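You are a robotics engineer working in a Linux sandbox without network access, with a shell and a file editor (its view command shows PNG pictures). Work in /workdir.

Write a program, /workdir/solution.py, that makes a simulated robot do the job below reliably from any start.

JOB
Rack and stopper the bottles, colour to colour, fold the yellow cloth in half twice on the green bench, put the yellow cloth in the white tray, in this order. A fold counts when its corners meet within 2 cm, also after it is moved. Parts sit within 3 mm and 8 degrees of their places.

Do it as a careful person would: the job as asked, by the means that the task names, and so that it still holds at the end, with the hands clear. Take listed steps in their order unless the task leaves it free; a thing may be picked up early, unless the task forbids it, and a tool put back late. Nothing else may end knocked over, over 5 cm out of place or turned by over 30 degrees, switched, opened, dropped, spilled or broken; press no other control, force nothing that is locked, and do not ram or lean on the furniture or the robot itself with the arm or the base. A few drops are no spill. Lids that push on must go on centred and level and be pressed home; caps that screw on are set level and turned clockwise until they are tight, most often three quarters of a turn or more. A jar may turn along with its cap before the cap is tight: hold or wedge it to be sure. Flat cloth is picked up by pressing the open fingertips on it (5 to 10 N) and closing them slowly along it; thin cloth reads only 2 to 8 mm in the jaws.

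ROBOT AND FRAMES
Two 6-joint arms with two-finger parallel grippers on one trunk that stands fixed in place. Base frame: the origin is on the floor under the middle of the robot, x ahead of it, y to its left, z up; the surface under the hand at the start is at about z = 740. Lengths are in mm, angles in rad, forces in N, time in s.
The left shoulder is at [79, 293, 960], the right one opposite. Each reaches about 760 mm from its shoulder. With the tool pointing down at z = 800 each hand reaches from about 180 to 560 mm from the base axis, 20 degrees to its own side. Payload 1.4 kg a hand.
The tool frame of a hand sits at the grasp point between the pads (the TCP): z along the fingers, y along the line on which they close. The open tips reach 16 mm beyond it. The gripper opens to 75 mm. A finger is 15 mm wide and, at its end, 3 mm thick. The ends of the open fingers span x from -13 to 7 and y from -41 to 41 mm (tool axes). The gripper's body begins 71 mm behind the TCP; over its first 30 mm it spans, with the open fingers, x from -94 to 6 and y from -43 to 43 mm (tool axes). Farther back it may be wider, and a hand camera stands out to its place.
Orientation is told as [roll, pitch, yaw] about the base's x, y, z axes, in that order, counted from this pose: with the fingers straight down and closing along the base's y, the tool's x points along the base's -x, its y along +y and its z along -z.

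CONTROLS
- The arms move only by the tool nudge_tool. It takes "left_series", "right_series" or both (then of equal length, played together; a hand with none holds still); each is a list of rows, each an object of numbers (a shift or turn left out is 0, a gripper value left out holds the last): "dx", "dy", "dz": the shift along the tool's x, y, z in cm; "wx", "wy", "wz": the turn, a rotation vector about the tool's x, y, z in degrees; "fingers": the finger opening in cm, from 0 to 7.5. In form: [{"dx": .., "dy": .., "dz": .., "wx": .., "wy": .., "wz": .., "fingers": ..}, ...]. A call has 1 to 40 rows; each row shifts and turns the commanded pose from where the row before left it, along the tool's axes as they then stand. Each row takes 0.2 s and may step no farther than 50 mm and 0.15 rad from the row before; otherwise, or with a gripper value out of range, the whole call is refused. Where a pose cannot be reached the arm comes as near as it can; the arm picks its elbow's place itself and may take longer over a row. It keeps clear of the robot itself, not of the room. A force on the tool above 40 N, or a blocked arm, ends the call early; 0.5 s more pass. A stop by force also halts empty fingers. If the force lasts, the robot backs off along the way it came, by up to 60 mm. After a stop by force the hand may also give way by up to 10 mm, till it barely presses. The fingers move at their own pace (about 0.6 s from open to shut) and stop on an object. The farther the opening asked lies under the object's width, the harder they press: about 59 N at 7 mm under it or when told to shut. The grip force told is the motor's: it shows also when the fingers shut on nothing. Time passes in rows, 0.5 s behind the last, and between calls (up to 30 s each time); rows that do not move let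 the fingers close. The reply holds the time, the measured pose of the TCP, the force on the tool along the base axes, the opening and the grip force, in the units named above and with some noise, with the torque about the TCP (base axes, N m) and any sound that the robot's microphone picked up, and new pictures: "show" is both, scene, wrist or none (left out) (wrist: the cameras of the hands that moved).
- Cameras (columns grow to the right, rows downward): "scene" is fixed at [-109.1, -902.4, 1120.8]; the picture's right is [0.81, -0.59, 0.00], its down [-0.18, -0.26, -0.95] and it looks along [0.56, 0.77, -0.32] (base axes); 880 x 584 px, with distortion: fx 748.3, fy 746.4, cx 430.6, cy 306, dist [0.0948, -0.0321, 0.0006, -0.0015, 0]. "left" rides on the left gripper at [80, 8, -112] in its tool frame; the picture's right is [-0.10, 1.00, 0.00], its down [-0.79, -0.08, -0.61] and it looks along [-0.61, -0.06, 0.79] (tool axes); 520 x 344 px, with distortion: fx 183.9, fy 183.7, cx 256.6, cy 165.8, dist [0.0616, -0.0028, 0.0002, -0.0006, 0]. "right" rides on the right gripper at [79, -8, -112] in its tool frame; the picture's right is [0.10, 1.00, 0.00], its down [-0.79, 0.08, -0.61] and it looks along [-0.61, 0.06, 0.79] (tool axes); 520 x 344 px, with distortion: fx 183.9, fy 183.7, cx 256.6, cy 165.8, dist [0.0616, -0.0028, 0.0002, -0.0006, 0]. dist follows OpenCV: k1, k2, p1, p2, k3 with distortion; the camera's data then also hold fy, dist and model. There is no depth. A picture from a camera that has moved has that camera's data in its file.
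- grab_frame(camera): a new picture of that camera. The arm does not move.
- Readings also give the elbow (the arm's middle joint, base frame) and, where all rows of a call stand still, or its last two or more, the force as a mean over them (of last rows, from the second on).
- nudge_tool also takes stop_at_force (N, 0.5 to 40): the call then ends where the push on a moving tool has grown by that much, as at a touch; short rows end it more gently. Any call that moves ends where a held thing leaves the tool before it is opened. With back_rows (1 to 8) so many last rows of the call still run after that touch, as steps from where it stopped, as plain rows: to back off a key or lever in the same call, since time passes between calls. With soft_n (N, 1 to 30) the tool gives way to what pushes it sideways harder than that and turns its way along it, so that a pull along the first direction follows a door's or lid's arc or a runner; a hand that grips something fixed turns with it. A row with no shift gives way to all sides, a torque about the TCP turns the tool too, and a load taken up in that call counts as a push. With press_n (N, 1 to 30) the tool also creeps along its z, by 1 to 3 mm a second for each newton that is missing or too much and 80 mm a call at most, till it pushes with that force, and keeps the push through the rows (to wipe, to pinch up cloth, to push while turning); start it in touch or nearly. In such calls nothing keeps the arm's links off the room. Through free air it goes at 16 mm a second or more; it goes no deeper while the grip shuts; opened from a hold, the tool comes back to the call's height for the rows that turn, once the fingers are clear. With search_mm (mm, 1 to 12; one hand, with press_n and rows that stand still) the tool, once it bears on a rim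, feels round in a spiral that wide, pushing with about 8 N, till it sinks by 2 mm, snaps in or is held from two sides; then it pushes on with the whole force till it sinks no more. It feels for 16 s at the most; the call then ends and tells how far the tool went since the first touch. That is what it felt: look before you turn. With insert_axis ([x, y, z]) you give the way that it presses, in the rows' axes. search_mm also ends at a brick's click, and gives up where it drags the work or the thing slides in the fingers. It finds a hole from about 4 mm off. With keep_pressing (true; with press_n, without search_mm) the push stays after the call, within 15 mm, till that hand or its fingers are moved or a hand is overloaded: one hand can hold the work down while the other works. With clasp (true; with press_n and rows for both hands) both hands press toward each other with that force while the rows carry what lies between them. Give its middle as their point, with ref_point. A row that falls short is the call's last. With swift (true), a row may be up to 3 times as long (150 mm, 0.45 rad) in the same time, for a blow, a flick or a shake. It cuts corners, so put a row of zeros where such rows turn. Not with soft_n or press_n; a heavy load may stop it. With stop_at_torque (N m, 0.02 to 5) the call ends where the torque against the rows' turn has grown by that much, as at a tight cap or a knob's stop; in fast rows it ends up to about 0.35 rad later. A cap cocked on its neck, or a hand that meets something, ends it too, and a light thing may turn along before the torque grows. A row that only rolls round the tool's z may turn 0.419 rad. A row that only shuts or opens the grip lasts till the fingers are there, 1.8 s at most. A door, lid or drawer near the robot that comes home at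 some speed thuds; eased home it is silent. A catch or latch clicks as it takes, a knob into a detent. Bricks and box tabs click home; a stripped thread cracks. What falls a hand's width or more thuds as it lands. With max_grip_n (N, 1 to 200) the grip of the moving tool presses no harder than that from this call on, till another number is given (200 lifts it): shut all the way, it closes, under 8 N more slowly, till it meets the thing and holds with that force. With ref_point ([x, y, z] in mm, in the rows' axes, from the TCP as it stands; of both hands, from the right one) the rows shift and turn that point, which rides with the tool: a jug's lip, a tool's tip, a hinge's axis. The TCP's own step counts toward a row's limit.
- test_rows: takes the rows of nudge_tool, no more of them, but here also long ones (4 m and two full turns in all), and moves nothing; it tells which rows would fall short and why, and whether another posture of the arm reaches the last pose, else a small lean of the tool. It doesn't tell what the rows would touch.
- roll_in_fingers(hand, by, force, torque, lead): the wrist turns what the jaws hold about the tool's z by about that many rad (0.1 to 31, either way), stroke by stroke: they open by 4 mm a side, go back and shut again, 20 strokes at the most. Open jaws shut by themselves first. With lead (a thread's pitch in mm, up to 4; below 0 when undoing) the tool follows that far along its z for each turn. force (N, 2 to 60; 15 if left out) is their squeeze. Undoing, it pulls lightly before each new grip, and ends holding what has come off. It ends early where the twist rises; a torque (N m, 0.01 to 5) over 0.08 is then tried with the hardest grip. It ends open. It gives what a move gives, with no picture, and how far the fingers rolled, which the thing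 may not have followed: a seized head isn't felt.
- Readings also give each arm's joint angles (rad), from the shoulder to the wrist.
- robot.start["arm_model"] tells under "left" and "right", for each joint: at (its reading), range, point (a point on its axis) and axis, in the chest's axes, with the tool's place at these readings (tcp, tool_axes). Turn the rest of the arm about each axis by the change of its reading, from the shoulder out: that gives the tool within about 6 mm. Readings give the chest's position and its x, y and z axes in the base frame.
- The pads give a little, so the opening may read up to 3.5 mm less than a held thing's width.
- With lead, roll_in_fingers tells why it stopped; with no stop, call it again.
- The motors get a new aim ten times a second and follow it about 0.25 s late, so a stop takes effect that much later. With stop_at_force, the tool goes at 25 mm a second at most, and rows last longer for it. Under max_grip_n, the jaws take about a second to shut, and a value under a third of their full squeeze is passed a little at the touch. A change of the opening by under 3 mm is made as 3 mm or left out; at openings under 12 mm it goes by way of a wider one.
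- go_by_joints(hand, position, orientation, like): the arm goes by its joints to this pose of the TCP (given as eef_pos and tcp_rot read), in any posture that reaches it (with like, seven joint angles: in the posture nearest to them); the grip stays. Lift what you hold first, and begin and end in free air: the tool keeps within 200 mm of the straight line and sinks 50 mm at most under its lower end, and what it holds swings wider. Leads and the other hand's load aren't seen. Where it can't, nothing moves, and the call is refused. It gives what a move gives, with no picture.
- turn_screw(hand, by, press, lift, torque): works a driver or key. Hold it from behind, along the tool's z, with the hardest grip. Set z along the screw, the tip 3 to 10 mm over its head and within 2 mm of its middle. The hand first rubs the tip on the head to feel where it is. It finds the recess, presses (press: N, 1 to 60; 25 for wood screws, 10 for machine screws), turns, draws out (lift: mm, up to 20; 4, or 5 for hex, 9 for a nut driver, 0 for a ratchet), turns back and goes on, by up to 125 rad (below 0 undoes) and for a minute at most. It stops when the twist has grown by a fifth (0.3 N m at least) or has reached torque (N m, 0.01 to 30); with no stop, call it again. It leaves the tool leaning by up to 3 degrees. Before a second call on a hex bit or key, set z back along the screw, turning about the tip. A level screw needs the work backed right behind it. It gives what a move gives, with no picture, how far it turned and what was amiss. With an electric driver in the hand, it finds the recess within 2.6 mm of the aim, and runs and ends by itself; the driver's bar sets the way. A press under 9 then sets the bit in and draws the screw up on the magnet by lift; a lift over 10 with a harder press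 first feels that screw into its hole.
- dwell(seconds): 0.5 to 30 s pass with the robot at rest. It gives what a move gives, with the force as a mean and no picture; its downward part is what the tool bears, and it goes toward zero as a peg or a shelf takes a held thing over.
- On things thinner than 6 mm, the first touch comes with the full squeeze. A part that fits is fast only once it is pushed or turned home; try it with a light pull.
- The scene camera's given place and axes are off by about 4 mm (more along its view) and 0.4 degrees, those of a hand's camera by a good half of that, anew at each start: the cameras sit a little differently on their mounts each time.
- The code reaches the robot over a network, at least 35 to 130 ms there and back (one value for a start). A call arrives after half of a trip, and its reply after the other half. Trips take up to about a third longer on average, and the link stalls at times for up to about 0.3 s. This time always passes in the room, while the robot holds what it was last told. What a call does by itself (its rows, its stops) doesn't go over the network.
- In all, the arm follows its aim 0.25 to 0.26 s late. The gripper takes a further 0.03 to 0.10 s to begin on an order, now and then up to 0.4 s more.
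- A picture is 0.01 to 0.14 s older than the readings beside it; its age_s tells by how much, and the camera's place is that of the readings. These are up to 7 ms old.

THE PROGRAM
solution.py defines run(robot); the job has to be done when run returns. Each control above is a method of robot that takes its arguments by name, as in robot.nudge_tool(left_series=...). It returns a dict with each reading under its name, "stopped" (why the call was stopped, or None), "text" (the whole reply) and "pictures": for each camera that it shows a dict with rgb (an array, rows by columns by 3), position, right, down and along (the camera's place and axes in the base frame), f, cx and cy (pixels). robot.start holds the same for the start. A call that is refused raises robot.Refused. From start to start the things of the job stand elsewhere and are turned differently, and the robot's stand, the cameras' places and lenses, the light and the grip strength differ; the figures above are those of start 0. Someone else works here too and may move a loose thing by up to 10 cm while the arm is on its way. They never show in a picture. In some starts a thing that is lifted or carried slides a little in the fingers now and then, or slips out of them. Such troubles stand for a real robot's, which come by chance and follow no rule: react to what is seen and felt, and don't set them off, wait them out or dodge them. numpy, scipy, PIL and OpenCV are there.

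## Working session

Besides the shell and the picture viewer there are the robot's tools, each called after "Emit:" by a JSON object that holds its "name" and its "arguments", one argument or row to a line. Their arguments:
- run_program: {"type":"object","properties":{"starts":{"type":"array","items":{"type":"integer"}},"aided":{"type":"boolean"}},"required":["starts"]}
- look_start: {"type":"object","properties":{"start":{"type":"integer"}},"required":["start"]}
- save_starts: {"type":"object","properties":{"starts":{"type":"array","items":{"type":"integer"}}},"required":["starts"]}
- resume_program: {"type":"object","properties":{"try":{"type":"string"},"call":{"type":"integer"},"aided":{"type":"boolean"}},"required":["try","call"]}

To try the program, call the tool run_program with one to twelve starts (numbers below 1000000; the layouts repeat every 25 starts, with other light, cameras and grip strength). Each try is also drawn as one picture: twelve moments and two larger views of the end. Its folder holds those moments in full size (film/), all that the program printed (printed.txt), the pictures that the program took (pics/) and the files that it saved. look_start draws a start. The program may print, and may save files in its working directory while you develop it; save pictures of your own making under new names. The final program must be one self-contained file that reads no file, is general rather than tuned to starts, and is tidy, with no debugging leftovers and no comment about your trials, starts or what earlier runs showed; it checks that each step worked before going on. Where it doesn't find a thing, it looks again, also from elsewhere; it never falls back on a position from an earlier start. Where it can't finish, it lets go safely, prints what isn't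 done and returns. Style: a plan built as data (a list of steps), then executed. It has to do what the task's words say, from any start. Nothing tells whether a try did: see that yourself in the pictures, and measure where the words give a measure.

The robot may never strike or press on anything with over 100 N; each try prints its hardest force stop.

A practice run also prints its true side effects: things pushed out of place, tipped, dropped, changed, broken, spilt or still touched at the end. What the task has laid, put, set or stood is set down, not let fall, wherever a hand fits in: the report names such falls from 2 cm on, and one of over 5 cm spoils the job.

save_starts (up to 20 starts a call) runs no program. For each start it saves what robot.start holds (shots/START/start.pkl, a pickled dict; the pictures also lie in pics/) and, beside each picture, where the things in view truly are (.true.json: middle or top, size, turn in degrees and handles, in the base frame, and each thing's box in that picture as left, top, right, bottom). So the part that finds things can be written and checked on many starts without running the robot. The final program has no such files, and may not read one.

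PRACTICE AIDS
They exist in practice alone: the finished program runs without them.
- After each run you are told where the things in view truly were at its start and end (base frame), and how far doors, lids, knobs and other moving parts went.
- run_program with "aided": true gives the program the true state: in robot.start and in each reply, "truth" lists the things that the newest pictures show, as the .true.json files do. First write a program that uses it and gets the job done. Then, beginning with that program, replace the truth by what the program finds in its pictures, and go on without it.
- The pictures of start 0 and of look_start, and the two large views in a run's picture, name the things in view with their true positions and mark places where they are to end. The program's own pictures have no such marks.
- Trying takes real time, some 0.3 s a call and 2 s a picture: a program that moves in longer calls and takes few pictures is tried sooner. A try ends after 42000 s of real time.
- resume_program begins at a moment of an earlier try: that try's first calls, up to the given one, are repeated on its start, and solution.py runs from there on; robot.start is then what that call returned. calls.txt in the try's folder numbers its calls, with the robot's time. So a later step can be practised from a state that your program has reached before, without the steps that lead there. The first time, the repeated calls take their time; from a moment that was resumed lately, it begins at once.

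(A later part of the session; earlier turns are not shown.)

```bash
cd /workdir/dev; cat m1_base.py m2*.py
```

```text
"""Rack and stopper three bottles, fold a cloth twice and lay it in a tray."""
from contextlib import suppress
from itertools import islice, product
from typing import Callable, NamedTuple

import cv2
import numpy as np
from scipy.ndimage import gaussian_filter1d, map_coordinates
from scipy.spatial.transform import Rotation

BENCH = 740.0
UP = np.array([0.0, 0.0, 1.0])
FINGERS_DOWN = np.diag([-1.0, 1.0, -1.0])
SIDES = ("left", "right")
COLOURS = ("red", "blue", "black")


class Trouble(Exception):
    """A step did not work out."""


# ---------------------------------------------------------------- geometry

def turn(vector):
    return cv2.Rodrigues(np.array(vector, float))[0]


def turn_of(matrix):
    return Rotation.from_matrix(matrix).as_rotvec()


def pose(position, axes=np.eye(3)):
    frame = np.eye(4)
    frame[:3, :3], frame[:3, 3] = axes, position
    return frame


def inverse(frame):
    return pose(-frame[:3, :3].T @ frame[:3, 3], frame[:3, :3].T)


def apply(frame, points):
    return np.asarray(points, float) @ frame[:3, :3].T + frame[:3, 3]


def shifted(frame, shift, rotation=(0, 0, 0)):
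    """The frame moved, and turned about its own origin, in the outer axes."""
    return pose(frame[:3, 3] + shift, turn(rotation) @ frame[:3, :3])


def gap(a, b):
    """Shift and turn that lead from frame a to frame b."""
    return np.r_[b[:3, 3] - a[:3, 3], turn_of(b[:3, :3] @ a[:3, :3].T)]


def unit(vectors):
    return vectors / np.maximum(np.linalg.norm(vectors, axis=-1, keepdims=True), 1e-9)


def bearing(vector):
    return float(np.degrees(np.arctan2(vector[1], vector[0])))


def aim(tilt, heading, roll=0.0):
    """Tool axes with the fingers leaning toward a heading and, by roll, to its left; they close across it."""
    return Rotation.from_euler("yxz", [-tilt, roll, heading], degrees=True).as_matrix() @ FINGERS_DOWN


def toward(heading):
    return np.array([np.cos(np.radians(heading)), np.sin(np.radians(heading))])


def circle(radius, height, angles):
    return np.c_[radius * np.cos(angles), radius * np.sin(angles), np.full(len(angles), height)]


def line(a, b, step=30.0, rows=None):
    """Poses from a to b, about a step apart, that ease in and out."""
    way = gap(a, b)
    length = max(np.linalg.norm(way[:3]), 300 * np.linalg.norm(way[3:]))
    rows = rows or int(np.ceil(1.3 * length / step)) + 1
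    time = np.arange(1, rows + 1) / rows
    share = 0.4 * time + 0.6 * time * time * (3 - 2 * time)
    return [shifted(a, s * way[:3], s * way[3:]) for s in share]


# ---------------------------------------------------------------- arms

class Arm:
    """One arm: its joints, what its readings are off by, and how it trails its command."""

    JOINTS = [0, 1, 3, 4, 5, 6]
    OFFSET, SAG, BASE, SLACK, MOUNT = slice(0, 6), slice(6, 9), slice(9, 15), slice(15, 21), slice(21, 27)
    SPREAD = np.r_[np.radians([1.5, 2, 2, 4, 2.5, 2.5]), np.radians([0.7, 0.7, 0.7]),
                   5, 5, 6, np.radians([0.7, 0.7, 0.3]),
                   1.2, 1.2, 1.2, np.radians([0.3, 0.3, 0.3]),
                   1.5, 1.5, 1.5, np.radians([0.2, 0.2, 0.2])]
    STIFFNESS = np.array([80e3, 80e3, 80e3, 40e3, 10e3, 10e3])
    FRICTION = np.radians([0.28, 0.75, 0.75, 0.55, 0.35, 0.35])

    def __init__(self, side, start):
        model = start["arm_model"][side]
        chest = pose(start["chest position"], np.array(start["chest axes"]).T)
        self.side = side
        self.home = np.array(model["at"])[self.JOINTS]
        self.range = np.array(model["range"])[self.JOINTS]
        self.points = apply(chest, np.array(model["point"])[self.JOINTS])
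        self.axes = unit(np.array(model["axis"])[self.JOINTS] @ chest[:3, :3].T)
        self.tool = chest @ pose(model["tcp"], Rotation.from_matrix(np.array(model["tool_axes"]).T).as_matrix())
        self.base = self.points[0]
        self.error = np.zeros(len(self.SPREAD))
        # The readings are nearly right in position in the middle of the reach, whatever the joints' offsets.
        middle = pose(self.base + [400, 0, -100], FINGERS_DOWN)
        self.trim = np.c_[self.jacobian(self.solve(middle, self.home)[0])[1][:3],
                          np.cross(np.eye(3), middle[:3, 3] - self.base).T]
        self.lag = np.array([-self.FRICTION, self.FRICTION])
        self.take(start)
        self.command = self.accepted = self.read
        self.lead = np.zeros(6)
        self.adrift = False
        self.push = self.push_wanted = 0.0
        self.load = None

    def take(self, reply):
        side = self.side
        self.q = np.array(reply[side + "_joint angles"])[self.JOINTS]
        self.read = pose(reply[side + "_eef_pos"],
                         Rotation.from_euler("xyz", reply[side + "_tcp_rot"]).as_matrix() @ FINGERS_DOWN)
        self.q = self.solve(self.read, self.q)[0]
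        self.width = reply[side + "_grip_width"]
        self.force = np.array(reply[side + "_contact_force"])

    def chain(self, q):
        """The tool's pose at these joint angles, and each joint's point and axis."""
        frame, points, axes = np.eye(4), [], []
        for point, axis, angle in zip(self.points, self.axes, q - self.home):
            points.append(frame[:3, :3] @ point + frame[:3, 3])
            axes.append(frame[:3, :3] @ axis)
            rotation = turn(axis * angle)
            frame = frame @ pose(point - rotation @ point, rotation)
        return frame @ self.tool, np.array(points), np.array(axes)

    def jacobian(self, q):
        tool, points, axes = self.chain(q)
        return tool, np.vstack([np.cross(axes, tool[:3, 3] - points).T, axes.T])

    def solve(self, goal, q):
        """Joint angles that read as this pose, and how far they fall short."""
        weight = np.array([1, 1, 1, 200, 200, 200])
        for _ in range(40):
            tool, jacobian = self.jacobian(q)
            miss = gap(tool, goal) * weight
            if np.linalg.norm(miss) < 0.02:
                break
            jacobian = jacobian * weight[:, None]
            change = jacobian.T @ np.linalg.solve(jacobian @ jacobian.T + 20 * np.eye(6), miss)
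            q = np.clip(q + change * min(1, 0.3 / np.abs(change).max()), *self.range.T)
        return q, np.linalg.norm(miss)

    def truly(self, q, error=None):
        """Where the tool truly is when the joints read q."""
        error = self.error if error is None else error
        tool, points, _ = self.chain(q)
        outward = unit((points[3] - self.base) * [1, 1, 0])
        levers = np.array([(points[3] - points[1]) / 400, (points[2] - points[3]) / 250,
                           (points[3] - tool[:3, 3]) / 150]) @ outward
        sag = np.r_[0, levers * error[self.SAG], 0, 0]
        tool = self.chain(q + error[self.OFFSET] + sag)[0]
        base, slack = error[self.BASE], error[self.SLACK]
        trim = self.trim @ np.r_[error[self.OFFSET], base[3:]]
        tool = pose(self.base + base[:3] - trim, turn(base[3:])) @ pose(-self.base) @ tool
        return shifted(tool, slack[:3], slack[3:])

    @property
    def pose(self):
        return self.truly(self.q)

    def joints_for(self, goal, q=None):
        """Joint readings at which the tool truly has this pose, and how far they fall short."""
        q, miss = self.q if q is None else q, 0.0
        for _ in range(3):
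            q, miss = self.solve(self.chain(q)[0] @ inverse(self.truly(q)) @ goal, q)
        return q, miss

    def room(self, goal):
        """How far, in degrees, the joints stay from their limits and from a stretched elbow."""
        seed = self.home.copy()
        seed[0] = self.axes[0, 2] * np.radians(self.heading_to(goal[:3, 3]))
        q, miss = self.joints_for(goal, seed)
        if miss > 1:
            return -miss
        return float(np.degrees(min(np.min(q - self.range[:, 0]), np.min(self.range[:, 1] - q), q[2] - 0.35)))

    def least_tilt(self, poses_for):
        """The steepest lean of the fingers at which the arm reaches all the poses."""
        for tilt in range(10, 50, 5):
            if all(self.room(goal) > 14 for goal in poses_for(tilt)):
                return tilt
        raise Trouble(f"the work is out of the {self.side} arm's reach")

    def heading_to(self, point):
        return bearing(np.asarray(point)[:2] - self.base[:2])

    def rows_to(self, postures, leads):
        """Rows for nudge_tool that command these postures, with the push changing evenly to the one wanted."""
        rows, command = [], self.command
        pushes = np.linspace(self.push, self.push_wanted, len(postures) + 1)[1:]
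        self.push = self.push_wanted
        for q, lead, push in zip(postures, leads, pushes):
            goal = self.chain(q + lead - push * self.jacobian(q)[1][2] / self.STIFFNESS)[0]
            step = inverse(command) @ goal
            shift, rotation = step[:3, 3], turn_of(step[:3, :3])
            excess = max(np.linalg.norm(shift) / 49, np.linalg.norm(rotation) / 0.147, 1)
            shift, rotation = shift / excess, rotation / excess
            command = command @ pose(shift, turn(rotation))
            rows.append(dict(zip(("dx", "dy", "dz", "wx", "wy", "wz"),
                                 map(float, np.r_[shift / 10, np.degrees(rotation)]))))
        self.command = command
        return rows

    def plan(self, path):
        """Postures along a path, each with the lead that makes up for the joints' friction."""
        postures, leads, q, lead = [], [], self.q, self.lead
        for goal in path:
            last, (q, miss) = q, self.joints_for(goal, q)
            if miss > 2 or q[2] < min(0.45, last[2]):
                raise Trouble(f"the {self.side} arm cannot reach {goal[:3, 3].round()}")
            share = np.minimum(np.abs(q - last) / np.radians(0.15), 1)
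            lead = lead + share * (np.where(q > last, self.lag[1], self.lag[0]) - lead)
            postures.append(q)
            leads.append(lead)
        return postures, leads

    def stretch(self):
        """How far each joint's command lies beyond its reading."""
        return self.solve(self.command, self.q)[0] - self.q

    def learn(self, motion):
        """Note how the joints trailed in a free move that ended with this motion."""
        if self.adrift:
            self.command, self.adrift = self.chain(self.q + self.lead)[0], False
        stretch = self.stretch()
        for joint in np.flatnonzero(np.abs(motion) > np.radians(0.4)):
            way = int(motion[joint] > 0)
            change = np.clip(stretch[joint] - self.lag[way, joint], -0.012, 0.012)
            self.lag[way, joint] += 0.5 * change
            self.lag[1 - way, joint] += 0.15 * change


# ---------------------------------------------------------------- pictures

FINGER_TIP = np.array([[6, 0, 16], [6, 3, 16], [-8, 0, 16], [6, 8, -15], [6, 0, -15], [-24, 0, -15]])
FINGER_ROOT = np.array([[6, 8, -15], [6, 0, -15], [-24, 0, -15], [6, 24, -50], [6, 27, -66], [6, 0, -66],
                        [-88, 0, -66]])
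PALM = np.array([[8, -64, -60], [8, 64, -60], [8, -45, -105], [8, 45, -105], [-30, -45, -150], [-30, 45, -150]])
EDGE_WEIGHTS = {"red": (1, -0.6, -0.6), "blue": (-1, -0.1, 0.8), "black": (-0.4, -0.4, -0.3),
                "white": (1.5, -1.6, 0.1), "yellow": (1, -0.3, -0.7)}
BENCH_COLOUR = np.array([127.0, 150.0, 135.0])
WORK_AREA = np.array([[220.0, -700.0], [730.0, 620.0]])


def in_work_area(points):
    return np.all((points[:, :2] > WORK_AREA[0]) & (points[:, :2] < WORK_AREA[1]), axis=1)


def ramp(values, low, high):
    return np.clip((values - low) / (high - low), 0, 1)


def sample(image, pixels):
    return map_coordinates(image, [pixels[..., 1], pixels[..., 0]], order=1, mode="nearest")


class View:
    """A picture, the pose of its camera and what of it the grippers hide."""

    def __init__(self, picture, gains=1.0):
        axes = np.column_stack([picture["right"], picture["down"], picture["along"]])
        self.given = pose(picture["position"], Rotation.from_matrix(axes).as_matrix())
        self.camera = self.given
        self.focal = np.array([picture["f"], picture.get("fy", picture["f"])])
        self.centre = np.array([picture["cx"], picture["cy"]])
        self.distortion = np.array(picture.get("dist", np.zeros(5)), float)
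        self.rgb = self.balanced(np.asarray(picture["rgb"]), gains)
        self.hidden = np.zeros(self.rgb.shape[:2], np.uint8)
        red, green, blue = cv2.GaussianBlur(self.rgb, (0, 0), 0.6).transpose(2, 0, 1)
        total = red + green + blue + 30
        self.shares = {
            "red": ramp((red - np.maximum(green, blue) - abs(green - blue)) / total, 0.05, 0.13),
            "blue": ramp((blue - np.maximum(red, green)) / total, 0.025, 0.08),
            "yellow": ramp((np.minimum(red, green) - blue) / total, 0.07, 0.13) * (red > 0.95 * green),
        }
        plain = 1 - np.maximum(self.shares["red"], self.shares["blue"])
        self.shares["black"] = ramp(np.maximum(np.maximum(red, green), blue), 95, 73) * plain
        self.shares["green"] = ramp((green - np.maximum(red, blue)) / total, 0.005, 0.02)
        self.shares["white"] = (ramp((green - red) / total, 0.038, 0.018) * ramp(green, 70, 100)
                                * plain * (1 - self.shares["yellow"]))
        self.shares["glass"] = (ramp((blue - red) / total, -0.002, 0.008) * ramp(green, 100, 130)
                                * plain * (1 - self.shares["green"]))

    @staticmethod
    def balanced(rgb, gains):
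        """The picture with its brightness and colour cast set by the green bench; what is overexposed stays white."""
        red, green, blue = (rgb * gains).transpose(2, 0, 1)
        bench = (green > 1.09 * red) & (green > 1.03 * blue) & (green > 70)
        if bench.mean() > 0.02:
            gains = np.clip(BENCH_COLOUR / np.median(rgb[bench], axis=0), 0.7 * gains, 1.45 * gains)
        return np.minimum(rgb * gains, 250 * np.min(gains)).astype(np.float32)

    @property
    def eye(self):
        return self.camera[:3, 3]

    def project(self, points, camera=None):
        camera = self.camera if camera is None else camera
        local = (np.asarray(points, float) - camera[:3, 3]) @ camera[:3, :3]
        depth = np.maximum(local[..., 2], 1.0)
        x, y = local[..., 0] / depth, local[..., 1] / depth
        k1, k2, p1, p2, k3 = self.distortion
        square = np.minimum(x * x + y * y, 4.0)
        radial = 1 + square * (k1 + square * (k2 + square * k3))
        return np.stack([x * radial + 2 * p1 * x * y + p2 * (square + 2 * x * x),
                         y * radial + 2 * p2 * x * y + p1 * (square + 2 * y * y)], -1) * self.focal + self.centre

    def rays(self, pixels):
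        matrix = np.array([[self.focal[0], 0, self.centre[0]], [0, self.focal[1], self.centre[1]], [0, 0, 1]])
        flat = cv2.undistortPoints(np.asarray(pixels, float).reshape(-1, 1, 2), matrix, self.distortion)
        return np.c_[flat.reshape(-1, 2), np.ones(len(flat))] @ self.camera[:3, :3].T

    def on_plane(self, pixels, height):
        rays = self.rays(pixels)
< truncated lines 332-337 >
... len(points) > 2:
            hull = cv2.convexHull(np.clip(self.project(points), -4000, 4000).round().astype(np.int32))
            cv2.fillConvexPoly(self.hidden, hull, 1)
            cv2.polylines(self.hidden, [hull], True, 1, 2 * margin)

    def hide_gripper(self, tool, width, margin=2):
        for hull in (FINGER_TIP, FINGER_ROOT):
            for side in (-1, 1):
                self.hide(apply(tool, (hull + [0, width / 2, 0]) * [1, side, 1]), margin)
        self.hide(apply(tool, PALM), margin)

    def shows(self, pixels):
        size = np.array(self.hidden.shape[::-1])
        inside = np.all((pixels > 2) & (pixels < size - 3), axis=-1)
        cells = np.clip(pixels, 0, size - 1).round().astype(int)
        return inside & (self.hidden[cells[..., 1], cells[..., 0]] == 0)

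    def edges(self, colour, points, inward, reach):
        """Look across an outline for the colour's edge: its pixels, normals and where there was one."""
        pixels = self.project(points)
        along = unit(self.project(points + 0.2 * np.cross(inward, unit(points - self.eye))) - pixels)
        normals = along[:, ::-1] * [-1, 1]
        normals *= np.sign(np.sum((self.project(points + 0.2 * inward) - pixels) * normals, 1))[:, None]
        steps = np.arange(-reach - 1.5, reach + 1.51, 0.25)
        across = pixels[:, None] + steps[None, :, None] * normals[:, None]
        image = self.rgb @ np.array(EDGE_WEIGHTS[colour], np.float32)
        profile = sum(sample(image, across + k * along[:, None]) for k in (-1, 0, 1)) / 3
        slope = 4 * gaussian_filter1d(profile, 2.6, axis=1, order=1, mode="nearest")
        best, each = np.argmax(slope[:, 6:-6], 1) + 6, np.arange(len(points))
        before, peak, after = slope[each, best - 1], slope[each, best], slope[each, best + 1]
        offset = steps[best] + 0.125 * np.clip((before - after) / np.minimum(before - 2 * peak + after, -1e-6), -1, 1)
        found = pixels + offset[:, None] * normals
        sharp = (peak > (3.5 if colour == "white" else 6)) & (peak >= before) & (peak >= after)
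        coloured = sample(self.shares[colour], found + 1.5 * normals) > 0.25
        return found, normals, sharp & coloured & self.shows(found)

    def cloth_rim(self, height=BENCH + 2):
        """The rim of the yellow patches on the bench, and where it is the cloth's own and not cut off."""
        patch = cv2.morphologyEx(((self.shares["yellow"] > 0.5) & (self.hidden == 0)).astype(np.uint8),
                                 cv2.MORPH_OPEN, np.ones((2, 2)))
        blind = cv2.dilate(self.hidden, np.ones((7, 7)), borderValue=1)
        points, own = [np.zeros((0, 3))], [np.zeros(0, bool)]
        for contour in cv2.findContours(patch, cv2.RETR_EXTERNAL, cv2.CHAIN_APPROX_NONE)[0]:
            if cv2.contourArea(contour) > 150:
                rim = self.on_plane(contour[:, 0], height)
                if np.mean(in_work_area(rim)) > 0.8:
                    points.append(rim)
                    own.append(blind[contour[:, 0, 1], contour[:, 0, 0]] == 0)
        return np.vstack(points), np.concatenate(own)

    def cloth_corner(self, rim, own, diagonal):
        """The pixel of the cloth's corner that lies farthest along this diagonal; None if it is not in sight."""
        tip = rim[np.argmax(rim[:, :2] @ diagonal)]
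        distance = np.linalg.norm(rim - tip, axis=1)
        if not own[distance < 15].all() or np.linalg.norm(tip - self.eye) > 3.5 * (self.eye[2] - BENCH):
            return None
        across, normals, offsets = np.cross(UP, np.r_[diagonal, 0]), [], []
        for side in (-1, 1):
            leg = rim[own & (distance > 10) & (distance < 40) & (side * (rim - tip) @ across > 0)]
            if len(leg) < 4:
                return None
            along = unit(np.mean(leg - tip, axis=0))
            points, inward = tip + np.arange(6, 40, 2)[:, None] * along, side * np.cross(UP, along)
            pixels, sides, good = self.edges("yellow", points, np.tile(inward, (len(points), 1)), 3)
            good &= sample(self.shares["green"], pixels - 4 * sides) > 0.4
            if good.sum() < 7:
                return None
            found = self.on_plane(pixels[good], tip[2])[:, :2].astype(np.float32)
            dx, dy, x, y = cv2.fitLine(found, cv2.DIST_HUBER, 0, 0.01, 0.01).ravel()
            normals.append([-dy, dx])
            offsets.append(dx * y - dy * x)
        if abs(np.linalg.det(normals)) < 0.7:
            return None
        corner = np.r_[np.linalg.solve(normals, offsets), tip[2]]
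        return self.project(corner) if np.linalg.norm(corner - tip) < 12 else None


def colour_gains(picture):
    """The gains that give the bench, the greenest wide thing in the work area, its usual colour."""
    rgb = cv2.GaussianBlur(np.asarray(picture["rgb"], np.float32), (0, 0), 1.5)
    rows, columns = np.nonzero(rgb[..., 1] > 60)
    colours = rgb[rows, columns][in_work_area(View(picture).on_plane(np.c_[columns, rows], BENCH))]
    greenness = colours[:, 1] / np.maximum(colours[:, 0], 1.06 * colours[:, 2])
    return BENCH_COLOUR / np.median(colours[greenness > np.percentile(greenness, 90) - 0.06], axis=0)


# ---------------------------------------------------------------- things

RING_OUTER, RING_INNER, RING_FLOOR, RING_TOP = 28.8, 23.35, 10.0, 26.0
BOTTLE_RADIUS, BAND_LOW, BAND_HIGH, BOTTLE_SHOULDER, BOTTLE_TOP, NECK_RADIUS = 22.3, 20.0, 30.1, 42.0, 78.0, 8.5
HEAD_RADIUS, HEAD_LOW, HEAD_HIGH, STOPPER_TOP = 8.25, 13.4, 28.2, 42.0
TRAY_HALF, TRAY_RIM, TRAY_FLOOR = np.array([135.0, 120.0]), 24.0, 4.0
DIAGONALS = {"near right": (-1, -1), "far right": (1, -1), "far left": (1, 1), "near left": (-1, 1)}


class Thing:
    """A rigid thing on the bench; place is the x, y, z of its foot and its turn about z, lean how it has fallen."""

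    SOLIDS = {"ring": [(RING_OUTER, RING_TOP)], "stopper": [(HEAD_RADIUS, HEAD_HIGH), (2.5, STOPPER_TOP)],
              "bottle": [(BOTTLE_RADIUS, BOTTLE_SHOULDER), (NECK_RADIUS, BOTTLE_TOP)], "tray": []}
    LEVEL = {"ring": RING_TOP, "bottle": 25.0, "stopper": 21.0, "tray": 15.0}
    GLASS = {"bottle": [(15.0, 46.0), (6.0, 68.0)], "stopper": [(4.0, 3.0), (4.0, 9.0), (0.5, 38.0)]}

    def __init__(self, kind, colour):
        self.kind, self.colour = kind, colour
        self.name = f"{colour} {kind}"
        self.place = np.array([0, 0, BENCH + (TRAY_FLOOR if kind in ("bottle", "stopper") else 0), 0.0])
        self.lean = np.eye(3)
        self.known = self.seen = self.held = self.fallen = False
        self.seat = self.guest = None
        self.sightings = 0

    @property
    def foot(self):
        return self.place[:3].copy()

    @property
    def frame(self):
        return pose(self.place[:3], turn(UP * self.place[3]) @ self.lean)

    def underside(self, frame):
        """The height of its lowest point in this frame."""
        radius, top = self.SOLIDS[self.kind][0]
        return frame[2, 3] + min(top * frame[2, 2], 0) - radius * np.hypot(*frame[:2, 2])

    def outline(self, eye):
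        """Points on the edges of its colour as seen from eye, and the way into the colour, in its frame."""
        return joined(self.tray_edges(eye) if self.kind == "tray" else self.round_edges(eye), eye)

    def round_edges(self, eye):
        distance, toward = np.hypot(eye[0], eye[1]), np.arctan2(eye[1], eye[0])
        angles = np.radians(np.arange(-176, 180, 16 if self.kind == "stopper" else 8))
        facing = np.cos(angles)

        def arc(radius, height, where, outward, upward):
            radial = circle(1, 0, toward + angles[where])
            return radial * radius + UP * height, np.cross(UP, radial), outward * radial + upward * UP

        def flanks(radius, low, high):
            half = np.arccos(min(radius / distance, 1))
            radial = circle(1, 0, toward + np.repeat([-half, half], 4))
            return radial * radius + np.tile(np.linspace(low + 3, high - 3, 4), 2)[:, None] * UP, UP, -radial

        if self.kind == "bottle":
            near = facing > BOTTLE_RADIUS / distance + 0.12
            return [arc(BOTTLE_RADIUS, BAND_LOW, near, 0, 1), arc(BOTTLE_RADIUS, BAND_HIGH, near, 0, -1)]
        if self.kind == "stopper":
            return [arc(HEAD_RADIUS, HEAD_LOW, facing > HEAD_RADIUS / distance + 0.1, -1, 1),
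                    arc(HEAD_RADIUS, HEAD_HIGH, (facing < 0) & (facing > -0.8), -1, -1),
                    flanks(HEAD_RADIUS, HEAD_LOW, HEAD_HIGH)]
        near = facing - RING_OUTER / distance
        pieces = [arc(RING_OUTER, RING_FLOOR, near > 0.05, -1, 1), arc(RING_OUTER, RING_TOP, near < -0.05, -1, -1)]
        if distance > 2.5 * RING_OUTER:
            pieces.append(flanks(RING_OUTER, RING_FLOOR, RING_TOP))
        if self.guest is None:
            for height, other in ((RING_TOP, RING_FLOOR), (RING_FLOOR, RING_TOP)):
                rim = circle(RING_INNER, height, toward + angles)
                through = eye + (rim - eye) * (other - eye[2]) / (height - eye[2])
                pieces.append(arc(RING_INNER, height, np.hypot(*through.T[:2]) < RING_INNER - 1.5, 1, 0))
        return pieces

    @staticmethod
    def tray_edges(eye):
        pieces = []
        for axis in (0, 1):
            for side in (-1, 1):
                outward, along = side * np.eye(3)[axis], np.eye(3)[1 - axis]
                stations = np.linspace(-1, 1, 16)[:, None] * (TRAY_HALF[1 - axis] - 20)
                if eye @ outward - TRAY_HALF[axis] < 0.35 * eye[2]:
                    pieces.append((outward * TRAY_HALF[axis] + stations * along + UP * TRAY_RIM, along, -outward))
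        return pieces

    def hides(self, points, eye, frame=None, margin=0.7):
        """Which of these points lie behind it."""
        back = inverse(self.frame if frame is None else frame)
        eye, covered = apply(back, eye), np.zeros(len(points), bool)
        rays = apply(back, points) - eye
        square = np.sum(rays[:, :2] ** 2, 1) + 1e-9
        nearest = -(rays[:, :2] @ eye[:2]) / square
        miss = np.sum((eye[:2] + nearest[:, None] * rays[:, :2]) ** 2, 1)
        for radius, top in self.SOLIDS[self.kind]:
            half = np.sqrt(np.maximum((radius + margin) ** 2 - miss, 0) / square)
            enter, leave = np.maximum(nearest - half, 0), np.minimum(nearest + half, 1)
            heights = eye[2] + np.array([enter, leave]) * rays[:, 2]
            covered |= (enter < leave) & (heights.min(0) < top + margin) & (heights.max(0) > 0)
        return covered


class Load:
    """A thing in the fingers and its pose in the tool frame."""

    def __init__(self, thing, frame):
        self.thing, self.frame = thing, frame
        self.cover = np.diag(np.square([0.5, 0.5, 0.5, 0.008, 0.012, 0.008]))
        self.seen = self.slid = False


def finger_outline(width, eye):
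    """Points on the outline of both fingertips in the tool frame, and the way into the fingers."""
    depths, pieces = np.linspace(12, -6, 7), []
    edges = [(np.c_[np.full(7, 6.7), np.linspace(2.8, 6.0, 7), depths], (0, 0.15, -1), (0, -1, 0)),
             (np.c_[np.linspace(-8.0, -22.2, 7), np.zeros(7), depths], (-0.7, 0, -1), (0, 1, 0)),
             (np.array([[5.7, 1.2, 16], [5.7, 1.8, 16]]), (0, 1, 0), (-1, 0, 0))]
    for points, along, hint in edges:
        for mirror in np.array([[1, 1, 1], [1, -1, 1]]):
            pieces.append(((points + [0, width / 2, 0]) * mirror, along * mirror, hint * mirror))
    return joined(pieces, eye)


def joined(pieces, eye):
    """One outline from pieces of points, their direction and a hint at the inner side."""
    points, along, hint = (np.vstack([np.broadcast_to(piece[k], piece[0].shape) for piece in pieces])
                           for k in range(3))
    inward = unit(np.cross(along, points - eye))
    return points, inward * np.sign(np.sum(inward * hint, 1))[:, None]


def match(view, thing, points, inward, shifts, least=0.6):
    """How well the outline, moved by each shift, parts the thing's colour from the rest; 0 to 1."""
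    if len(points) < 4:
        return np.zeros(len(shifts))
    depth = max(9.0 if thing.kind == "tray" else 2.2, 1.3 * np.linalg.norm(points.mean(0) - view.eye) / view.focal[0])
    inner, outer = (view.project(points + side * depth * inward + shifts[:, None]) for side in (1, -1))
    shown = view.shows(inner) & view.shows(outer)
    share = view.shares[thing.colour]
    contrast = (sample(share, inner) * (1 - sample(share, outer))) * shown
    return contrast.sum(1) / np.maximum(shown.sum(1), least * len(points))


def likeness(views, thing, middle, shifts):
    """How well the pictures show the thing's colour and its glass, with its middle in this pose and so shifted."""
    frame, scores = middle @ pose(-UP * thing.LEVEL[thing.kind]), []
    for view in views:
        eye = apply(inverse(frame), view.eye)
        points, inward = thing.outline(eye)
        facing = np.arctan2(eye[1], eye[0]) + np.array([-1.1, 0, 1.1])
        glass = apply(frame, np.vstack([circle(*ring, facing) for ring in thing.GLASS[thing.kind]]))
        scores.append(match(view, thing, apply(frame, points), inward @ frame[:3, :3].T, shifts)
                      * (0.6 + 0.4 * sample(view.shares["glass"], view.project(glass + shifts[:, None])).mean(1)))
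    return np.mean(scores, axis=0)


def best_pose(views, thing, spot):
    """The frame near a spot that fits the pictures best, standing or lying rather than leaning, and its score."""
    def placed(middle, reach, step):
        shifts = np.vstack([grid(reach, step) + UP * rise for rise in np.arange(-reach, reach + step / 2, step)])
        slanting = abs(middle[2, 2]) * np.hypot(*middle[:2, 2])
        scores = likeness(views, thing, middle, shifts) - slanting * (0.6 if thing.kind == "stopper" else 0.1)
        return scores.max(), shifted(middle, shifts[scores.argmax()])

    def best(choices, count):
        return sorted(choices, key=lambda choice: -choice[0])[:count]

    leans = [turn(UP * way) @ turn([0, lean, 0]) for lean in np.radians(np.arange(0, 120, 15))
             for way in np.linspace(0, 2 * np.pi, 1 + int(22 * np.sin(lean)), endpoint=False)]
    choices = best([placed(pose(np.r_[spot, BENCH + 27], lean), 24, 3) for lean in leans], 6)
    for angle, count in ((0.12, 2), (0.06, 1), (0.03, 1)):
        choices = best([placed(middle @ pose([0, 0, 0], turn(angle * way)), 2, 1)
                        for _, middle in choices for way in grid(1, 1)], count)
    return choices[0][1] @ pose(-UP * thing.LEVEL[thing.kind]), choices[0][0]


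def filled(view, frame):
    """Whether a tray in this place would show no bench on its floor."""
    pixels = view.project(apply(frame, grid(1, 0.2) * [*TRAY_HALF - 25, 0]))
    pixels = pixels[view.shows(pixels)]
    return len(pixels) > 50 and np.mean(sample(view.shares["white"] + view.shares["yellow"], pixels) > 0.5) > 0.93


def grid(reach, step):
    steps = np.arange(-reach, reach + step / 2, step)
    x, y = np.meshgrid(steps, steps)
    return np.c_[x.ravel(), y.ravel(), np.zeros(x.size)]
```

```bash
cd /workdir/dev; cat m3_world.py
```

```text
# ---------------------------------------------------------------- the world as estimated

class World:
    """A Kalman filter over the arms' errors and the things' places, fed by the hands' pictures."""

    EDGE_NOISE = 0.45

    def __init__(self, arms, pictures):
        self.arms = arms
        self.gains = {arm: colour_gains(pictures[side]) for side, arm in arms.items()}
        self.things = {thing.name: thing for thing in
                       [Thing(kind, colour) for kind in ("ring", "bottle", "stopper") for colour in COLOURS]
                       + [Thing("tray", "white")]}
        self.corners = [Thing("corner", name) for name in DIAGONALS]
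        landmarks = list(self.things.values()) + self.corners
        self.state = np.concatenate([arm.error for arm in arms.values()] + [thing.place for thing in landmarks])
        self.cover = np.eye(len(self.state))
        self.slots, start = {}, 0
        for arm in arms.values():
            slot = self.slots[arm] = np.arange(start, start + len(arm.error))
            arm.error = self.state[start:slot[-1] + 1]
            self.cover[slot, slot] = arm.SPREAD ** 2
            start += len(slot)
        for thing in landmarks:
            self.slots[thing] = np.arange(start, start + 4)
            thing.place = self.state[start:start + 4]
            start += 4
        self.last = {arm: arm.read for arm in arms.values()}
        self.mounted = set()
        self.cloth_edge = self.cloth_rim = self.flat_size = None
        self.forget_cloth()

    def __getitem__(self, name):
        return self.things[name]

    def put(self, thing, place, spread, height_spread=0.3):
        """Forget what was known of a thing's place and assume this one."""
        slot = self.slots[thing]
        thing.place[:len(place)] = place
        self.cover[slot, :] = self.cover[:, slot] = 0
        self.cover[slot, slot] = np.square([spread, spread, height_spread, 0.3])
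        thing.known = True

    def unseat(self, thing):
        """The thing is not where it was put; it may have fallen."""
        if thing.seat is not None:
            thing.seat.guest, thing.seat = None, None
        thing.known, thing.fallen = False, True

    def lay(self, thing, frame, spread):
        """Assume that the thing rests in this frame; if that is nearly upright, it stands."""
        middle = UP * thing.LEVEL[thing.kind]
        thing.fallen = frame[2, 2] < np.cos(np.radians(13))
        thing.lean = frame[:3, :3] if thing.fallen else np.eye(3)
        self.put(thing, np.r_[apply(frame, middle) - thing.lean @ middle, 0], spread, spread)

    def age(self, arm):
        """The play in an arm changes as it moves; things may creep a little."""
        way = gap(self.last[arm], arm.read)
        self.last[arm] = arm.read
        kept = 0.99 * np.exp(-(np.linalg.norm(way[:3]) + 200 * np.linalg.norm(way[3:])) / 120)
        slot = self.slots[arm][arm.SLACK]
        self.state[slot] *= kept
        self.cover[slot, :] *= kept
        self.cover[:, slot] *= kept
        self.cover[slot, slot] += (1 - kept ** 2) * arm.SPREAD[arm.SLACK] ** 2
        for thing in list(self.things.values()) + self.corners:
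            slot = self.slots[thing][:2]
            self.cover[slot, slot] += (0.1 if thing.seat is None else 0.3) ** 2

    @staticmethod
    def camera(arm, view, error=None):
        mount = (arm.error if error is None else error)[arm.MOUNT]
        return arm.truly(arm.q, error) @ shifted(inverse(arm.read) @ view.given, mount[:3], mount[3:])

    def slopes(self, arm, place_of):
        """How a pose that depends on the arm's errors changes with the state."""
        here, slopes = place_of(arm.error), np.zeros((6, len(self.state)))
        for k, spread in enumerate(arm.SPREAD):
            error = arm.error.copy()
            error[k] += 0.01 * spread
            slopes[:, self.slots[arm][k]] = gap(here, place_of(error)) / (0.01 * spread)
        return slopes

    @staticmethod
    def pixel_slopes(view, points, normals):
        """How the pixels of these points move along the normals as the points move."""
        pixels = view.project(points)
        return np.column_stack([np.sum((view.project(points + 0.01 * axis) - pixels) * normals, 1) / 0.01
                                for axis in np.eye(3)])

    def linearise(self, view, camera_slopes, thing, local, pixels, normals):
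        points = apply(thing.frame, local)
        pull = self.pixel_slopes(view, points, normals)
        slopes = -np.c_[pull, np.cross(points - view.eye, pull)] @ camera_slopes
        slopes[:, self.slots[thing]] += np.c_[pull, np.cross(points - thing.foot, pull)[:, 2]]
        return slopes, np.sum((pixels - view.project(points)) * normals, 1)

    def correct(self, prior, slopes, misses, noise):
        """One Gauss-Newton step from the prior state; returns the covariance that it leaves."""
        slopes, misses = slopes / noise[:, None], misses / noise
        cover = np.linalg.solve(np.eye(len(prior)) + self.cover @ slopes.T @ slopes, self.cover)
        self.state[:] = prior + cover @ slopes.T @ (misses + slopes @ (self.state - prior))
        return (cover + cover.T) / 2

    def touch(self, arm, point, height, noise=1.0):
        """Take in that this point of the tool rests at a known height."""
        self.age(arm)
        slopes = self.slopes(arm, lambda error: arm.truly(arm.q, error) @ pose(point))[2:3]
        miss = np.array([height - apply(arm.pose, point)[2]])
        self.cover = self.correct(self.state.copy(), slopes, miss, np.array([noise]))

    def outline(self, view, thing, frame=None):
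        """The thing's outline in the base frame, without what other things hide."""
        frame = thing.frame if frame is None else frame
        local, inward = thing.outline(apply(inverse(frame), view.eye))
        points = apply(frame, local)
        clear = np.ones(len(points), bool)
        for other in self.things.values():
            if other is not thing and other.known and not other.held and other is not thing.seat:
                clear &= ~other.hides(points, view.eye)
        for arm in self.arms.values():
            if arm.load and arm.load.thing is not thing:
                clear &= ~arm.load.thing.hides(points, view.eye, arm.pose @ arm.load.frame)
        return points[clear], inward[clear] @ frame[:3, :3].T

    def search_near(self, view, thing, reach):
        """The best place near the one assumed, its score, and what share of the outline is in sight."""
        points, inward = self.outline(view, thing)
        shown = np.sum(view.shows(view.project(points)))
        if shown < (10 if thing.kind == "stopper" else 18):
            return thing.place, 0.0, 0.0
        shifts = grid(reach, max(1.0, reach / 12))
        scores = match(view, thing, points, inward, shifts, 0.8 * shown / len(points))
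        best = np.argmax(scores - 0.1 * np.linalg.norm(shifts, axis=1) / reach)
        whole = len(thing.outline(apply(inverse(thing.frame), view.eye))[0])
        return thing.place + np.r_[shifts[best], 0], scores[best], shown / whole

    def search_all(self, view, thing):
        """The best place anywhere on the bench, and its score."""
        rows, columns = np.nonzero((view.shares[thing.colour] > 0.6) & (view.hidden == 0))
        best = (thing.place.copy(), 0.0)
        if len(rows) < 8:
            return best
        spots = view.on_plane(np.c_[columns, rows], thing.place[2] + thing.LEVEL[thing.kind])[:, :2]
        spots = spots[in_work_area(spots)]
        tray = thing.kind == "tray"
        spots = spots[np.linalg.norm(spots - view.eye[:2], axis=1) < 450]
        if thing.known:
            spots = spots[np.linalg.norm(spots - thing.place[:2], axis=1) < (330 if tray else 160)]
        cells, counts = np.unique(np.round(spots / (70 if tray else 30)), axis=0, return_counts=True)
        shifts = grid(36, 4) if tray else grid(30, 1.5)
        for cell in cells[counts >= (60 if tray else 4)]:
            for angle in np.radians(np.arange(-90, 90, 6)) if tray else [0.0]:
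                frame = pose(np.r_[cell * (70 if tray else 30), thing.place[2]], turn(UP * angle))
                local, inward = thing.outline(apply(inverse(frame), view.eye))
                pick = slice(None, None, 1 if thing.kind == "stopper" else 2)
                scores = match(view, thing, apply(frame, local[pick]), inward[pick] @ frame[:3, :3].T, shifts,
                               0.9 if tray else 0.6)
                for other in self.things.values():
                    rides = thing.kind == "ring" and other.seat is not None
                    if other is not thing and other.known and not (other.held or rides) and other.colour == thing.colour:
                        apart = other.SOLIDS[other.kind][0][0] + thing.SOLIDS[thing.kind][0][0] + 6
                        scores[np.linalg.norm((frame[:3, 3] + shifts - other.foot)[:, :2], axis=1) < apart] = 0
                frame = shifted(frame, shifts[scores.argmax()])
                if scores.max() > best[1] and (not tray or filled(view, frame)):
                    best = np.r_[frame[:3, 3], angle], scores.max()
        return best

    def stray_spots(self, views, thing):
        """Where the pictures show the thing's colour and no known thing accounts for it; the likeliest first."""
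        spots, areas = [], []
        for view in views:
            pixels = np.argwhere((view.shares[thing.colour] > 0.6) & (view.hidden == 0))[:, ::-1]
            pixels = np.vstack([pixels, view.centre])
            points = view.on_plane(pixels, BENCH + 15)
            distance = np.linalg.norm(points - view.eye, axis=1)
            stray = in_work_area(points) & (distance < 380)
            for other in self.things.values():
                if other is not thing and other.known:
                    stray &= ~other.hides(view.on_plane(pixels, BENCH), view.eye, margin=4)
            spots.append(points[stray, :2])
            areas.append(np.square(distance[stray] / view.focal[0]))
        spots, areas = np.vstack(spots), np.concatenate(areas)
        areas *= np.exp(-np.linalg.norm(spots - thing.place[:2], axis=1) / 100)
        while len(spots):
            cells, index = np.unique(np.round(spots / 20), axis=0, return_inverse=True)
            spot = 20 * cells[np.bincount(index.ravel(), areas).argmax()]
            near = np.linalg.norm(spots - spot, axis=1) < 30
            yield np.average(spots[near], axis=0, weights=areas[near])
            spots, areas = spots[~near], areas[~near]

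    def sight(self, view, thing, camera_slopes):
        """Where the picture roughly shows the thing, or None; a thing that was moved is placed anew."""
        if thing.known:
            level = np.array([[0, 0, thing.LEVEL[thing.kind]]] * 2)
            pull = self.pixel_slopes(view, apply(thing.frame, level), np.eye(2))
            slopes = self.linearise(view, camera_slopes, thing, level, np.zeros((2, 2)), np.eye(2))[0]
            slopes = np.linalg.pinv(pull[:, :2], 1e-3) @ slopes
            doubt = np.sqrt(np.linalg.eigvalsh(slopes @ self.cover @ slopes.T)[-1])
            place, score, in_sight = self.search_near(view, thing, np.clip(3 * doubt + 2, 4, 45))
            if score > 0.45:
                return place
            if in_sight < 0.6 or thing.seat is not None:
                return None
        if thing.fallen or thing.kind in ("bottle", "stopper") and not self[thing.colour + " ring"].known:
            return None
        place, score = self.search_all(view, thing)
        if score < 0.62:
            return None
        moved = thing.known and thing.kind in ("bottle", "stopper")
        thing.sightings = 0
        self.put(thing, place, 100, 2.0 if moved else 0.3)
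        while thing.guest:
            thing = thing.guest
            self.put(thing, np.r_[place[:2], thing.place[2]], 3)
        return place

    def observe(self, arm, picture, kinds=("ring", "bottle", "stopper")):
        """Take in a picture of this arm's camera and return its view."""
        self.age(arm)
        view = View(picture, self.gains[arm])
        if arm not in self.mounted and arm.width > 70:
            self.find_mount(arm, view)
        view.camera = self.camera(arm, view)
        view.hide_gripper(arm.pose, arm.width)
        for other in self.arms.values():
            if other is not arm:
                view.hide_gripper(other.pose, other.width, 6)
        camera_slopes = self.slopes(arm, lambda error: self.camera(arm, view, error))
        sighted = {}
        for thing in self.things.values():
            thing.seen = False
            place = self.sight(view, thing, camera_slopes) if thing.kind in kinds and not thing.held else None
            if place is not None:
                level = np.array([[0, 0, thing.LEVEL[thing.kind]]] * 2)
                sighted[thing] = level, view.project(level @ thing.lean.T + place[:3]), np.eye(2)
        prior, cover = self.state.copy(), self.cover
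        for reaches in ((0, 0), (0, 0), (3, 9), (2, 5), (1.5, 3), (1.5, 2)):
            rows = []
            for thing, rough in sighted.items():
                reach = reaches[thing.kind == "tray"]
                marks = self.marks(view, thing, reach) if reach else rough
                thing.seen = marks is not None
                if thing.seen:
                    slopes, misses = self.linearise(view, camera_slopes, thing, *marks)
                    noise = self.EDGE_NOISE * np.hypot(1, 4 * misses / reach) if reach else np.full(2, 1.5)
                    rows.append((slopes, misses, noise * (1.5 if thing.kind == "tray" else 1)))
            if not rows:
                self.state[:], cover = prior, self.cover
                break
            slopes, misses, noise = (np.concatenate(part) for part in zip(*rows))
            cover = self.correct(prior, slopes, misses, noise)
            view.camera = self.camera(arm, view)
        self.cover = cover
        view.camera = self.camera(arm, view)
        for thing in sighted:
            thing.sightings += thing.seen
        if "corner" in kinds:
            self.find_corners(arm, view, camera_slopes)
        if arm.load:
            self.find_load(arm, view)
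        return view

    def forget_cloth(self, heights=(2, 2, 2, 2)):
        """The cloth has been handled: its corners lie elsewhere, about this high over the bench."""
        for corner, height in zip(self.corners, heights):
            corner.known, corner.sightings, corner.place[2] = False, 0, BENCH + height
            corner.rest = height

    @property
    def cloth(self):
        """The x and y of the cloth's corners: near right, far right, far left, near left."""
        return np.array([corner.place[:2] for corner in self.corners])

    @property
    def cloth_known(self):
        return all(corner.known for corner in self.corners)

    def find_corners(self, arm, view, camera_slopes):
        """Take in the corners of the cloth that the picture shows; if it was moved, start anew."""
        rim, own = view.cloth_rim()
        found = {}
        for corner, diagonal in zip(self.corners, DIAGONALS.values()):
            pixel = view.cloth_corner(rim, own, diagonal) if len(rim) else None
            corner.seen = pixel is not None
            if corner.seen:
                found[corner] = pixel

        def rows(corner):
            slopes, misses = self.linearise(view, camera_slopes, corner, np.zeros((2, 3)), found[corner], np.eye(2))
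            blur = (0.4 + 0.15 * corner.rest) * view.focal[0] / np.linalg.norm(corner.foot - view.eye)
            return slopes, misses, np.full(2, np.hypot(0.5, blur))

        for corner in found:
            if corner.known:
                slopes, misses, noise = rows(corner)
                if misses @ np.linalg.solve(slopes @ self.cover @ slopes.T + np.diag(noise ** 2), misses) > 30:
                    self.forget_cloth([each.rest for each in self.corners])
        for corner, pixel in found.items():
            if not corner.known:
                self.put(corner, view.on_plane([pixel], BENCH + corner.rest)[0], 100, 1.5 + 0.4 * corner.rest)
            corner.sightings += 1
        prior, cover = self.state.copy(), self.cover
        for _ in range(3 if found else 0):
            cover = self.correct(prior, *(np.concatenate(part) for part in zip(*map(rows, found))))
            view.camera = self.camera(arm, view)
        self.cover = cover

    def find_mount(self, arm, view):
        """Tell from the fingertips in its picture how the camera sits on the hand."""
        prior, slot = self.state.copy(), self.slots[arm][arm.MOUNT]
        for reach in (6.0, 4.0, 2.0, 1.5):
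            view.camera = inverse(arm.pose) @ self.camera(arm, view)
            points, inward = finger_outline(arm.width, view.eye)
            pixels, normals, good = view.edges("black", points, inward, reach)
            pull = self.pixel_slopes(view, points, normals)
            slopes = np.zeros((len(points), len(prior)))
            slopes[:, slot] = -np.c_[pull, np.cross(points - view.eye, pull)]
            misses = np.sum((pixels - view.project(points)) * normals, 1)
            noise = np.where(good, 0.4, 1e3) * np.sqrt(1 + (misses / (0.4 * reach)) ** 2)
            cover = self.correct(prior, slopes, misses, noise)
        if np.mean(good & (np.abs(misses) < 0.5)) > 0.8:
            self.cover = cover
            self.mounted.add(arm)
        else:
            self.state[:] = prior

    def find_load(self, arm, view):
        """Measure how the held thing sits in the fingers; it may have slid."""
        load, tool = arm.load, arm.pose
        thing, middle = load.thing, UP * load.thing.LEVEL[load.thing.kind]
        centred, best = load.frame @ pose(middle), None
        shifts = grid(12, 0.75)[:, [0, 2, 1]]
        for swing in np.radians([0, -8, 8, -16, 16, -25, 25]):
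            frame = shifted(centred, 0, [0, swing, 0])
            points, inward = self.outline(view, thing, tool @ frame @ pose(-middle))
            if len(points):
                scores = match(view, thing, points, inward, shifts @ tool[:3, :3].T)
                scores -= 0.012 * np.linalg.norm(shifts, axis=1) + 0.4 * abs(swing)
                if best is None or scores.max() > best[0]:
                    best = scores.max(), shifted(frame, shifts[scores.argmax()])
        load.seen = load.slid = False
        if best is None or best[0] < 0.25:
            return
        downward = np.r_[tool[2, :3] * [1, 0, 1], 0, 0, 0]
        loose = np.diag(np.square([1, 0.3, 1, 0.005, 0.08, 0.005])) + 4 ** 2 * np.outer(downward, downward)
        for cover in (load.cover + 1e-4 * loose, load.cover + loose):
            frame = best[1]
            for reach in (2.5, 1.5, 1.5, 1.5):
                marks = self.marks(view, thing, reach, tool @ frame @ pose(-middle))
                if marks is None:
                    break
                points = apply(tool @ frame, marks[0] - middle)
                pull = self.pixel_slopes(view, points, marks[2]) @ tool[:3, :3]
                slopes = np.c_[pull, np.cross((marks[0] - middle) @ frame[:3, :3].T, pull)]
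                misses = np.sum((marks[1] - view.project(points)) * marks[2], 1)
                noise = self.EDGE_NOISE * np.sqrt(1 + (misses / (0.25 * reach)) ** 2)
                weighted = slopes / noise[:, None]
                after = np.linalg.inv(np.linalg.inv(cover) + weighted.T @ weighted)
                change = after @ weighted.T @ ((misses + slopes @ gap(centred, frame)) / noise)
                frame = shifted(centred, change[:3], change[3:])
            load.seen = marks is not None
            if load.seen and (load.slid or change @ np.linalg.solve(cover, change) < 9):
                load.frame, load.cover = frame @ pose(-middle), after + np.diag(np.square([0.15] * 3 + [0.003] * 3))
                return
            load.slid = True

    def marks(self, view, thing, reach, frame=None):
        """The edges found for a thing: points in its frame, pixels and normals; None if too few."""
        frame = thing.frame if frame is None else frame
        points, inward = self.outline(view, thing, frame)
        shown = view.shows(view.project(points))
        if shown.sum() < 6:
            return None
        pixels, normals, good = view.edges(thing.colour, points[shown], inward[shown], reach)
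        if good.sum() < max(6, 0.45 * shown.sum()):
            return None
        return apply(inverse(frame), points[shown][good]), pixels[good], normals[good]
```

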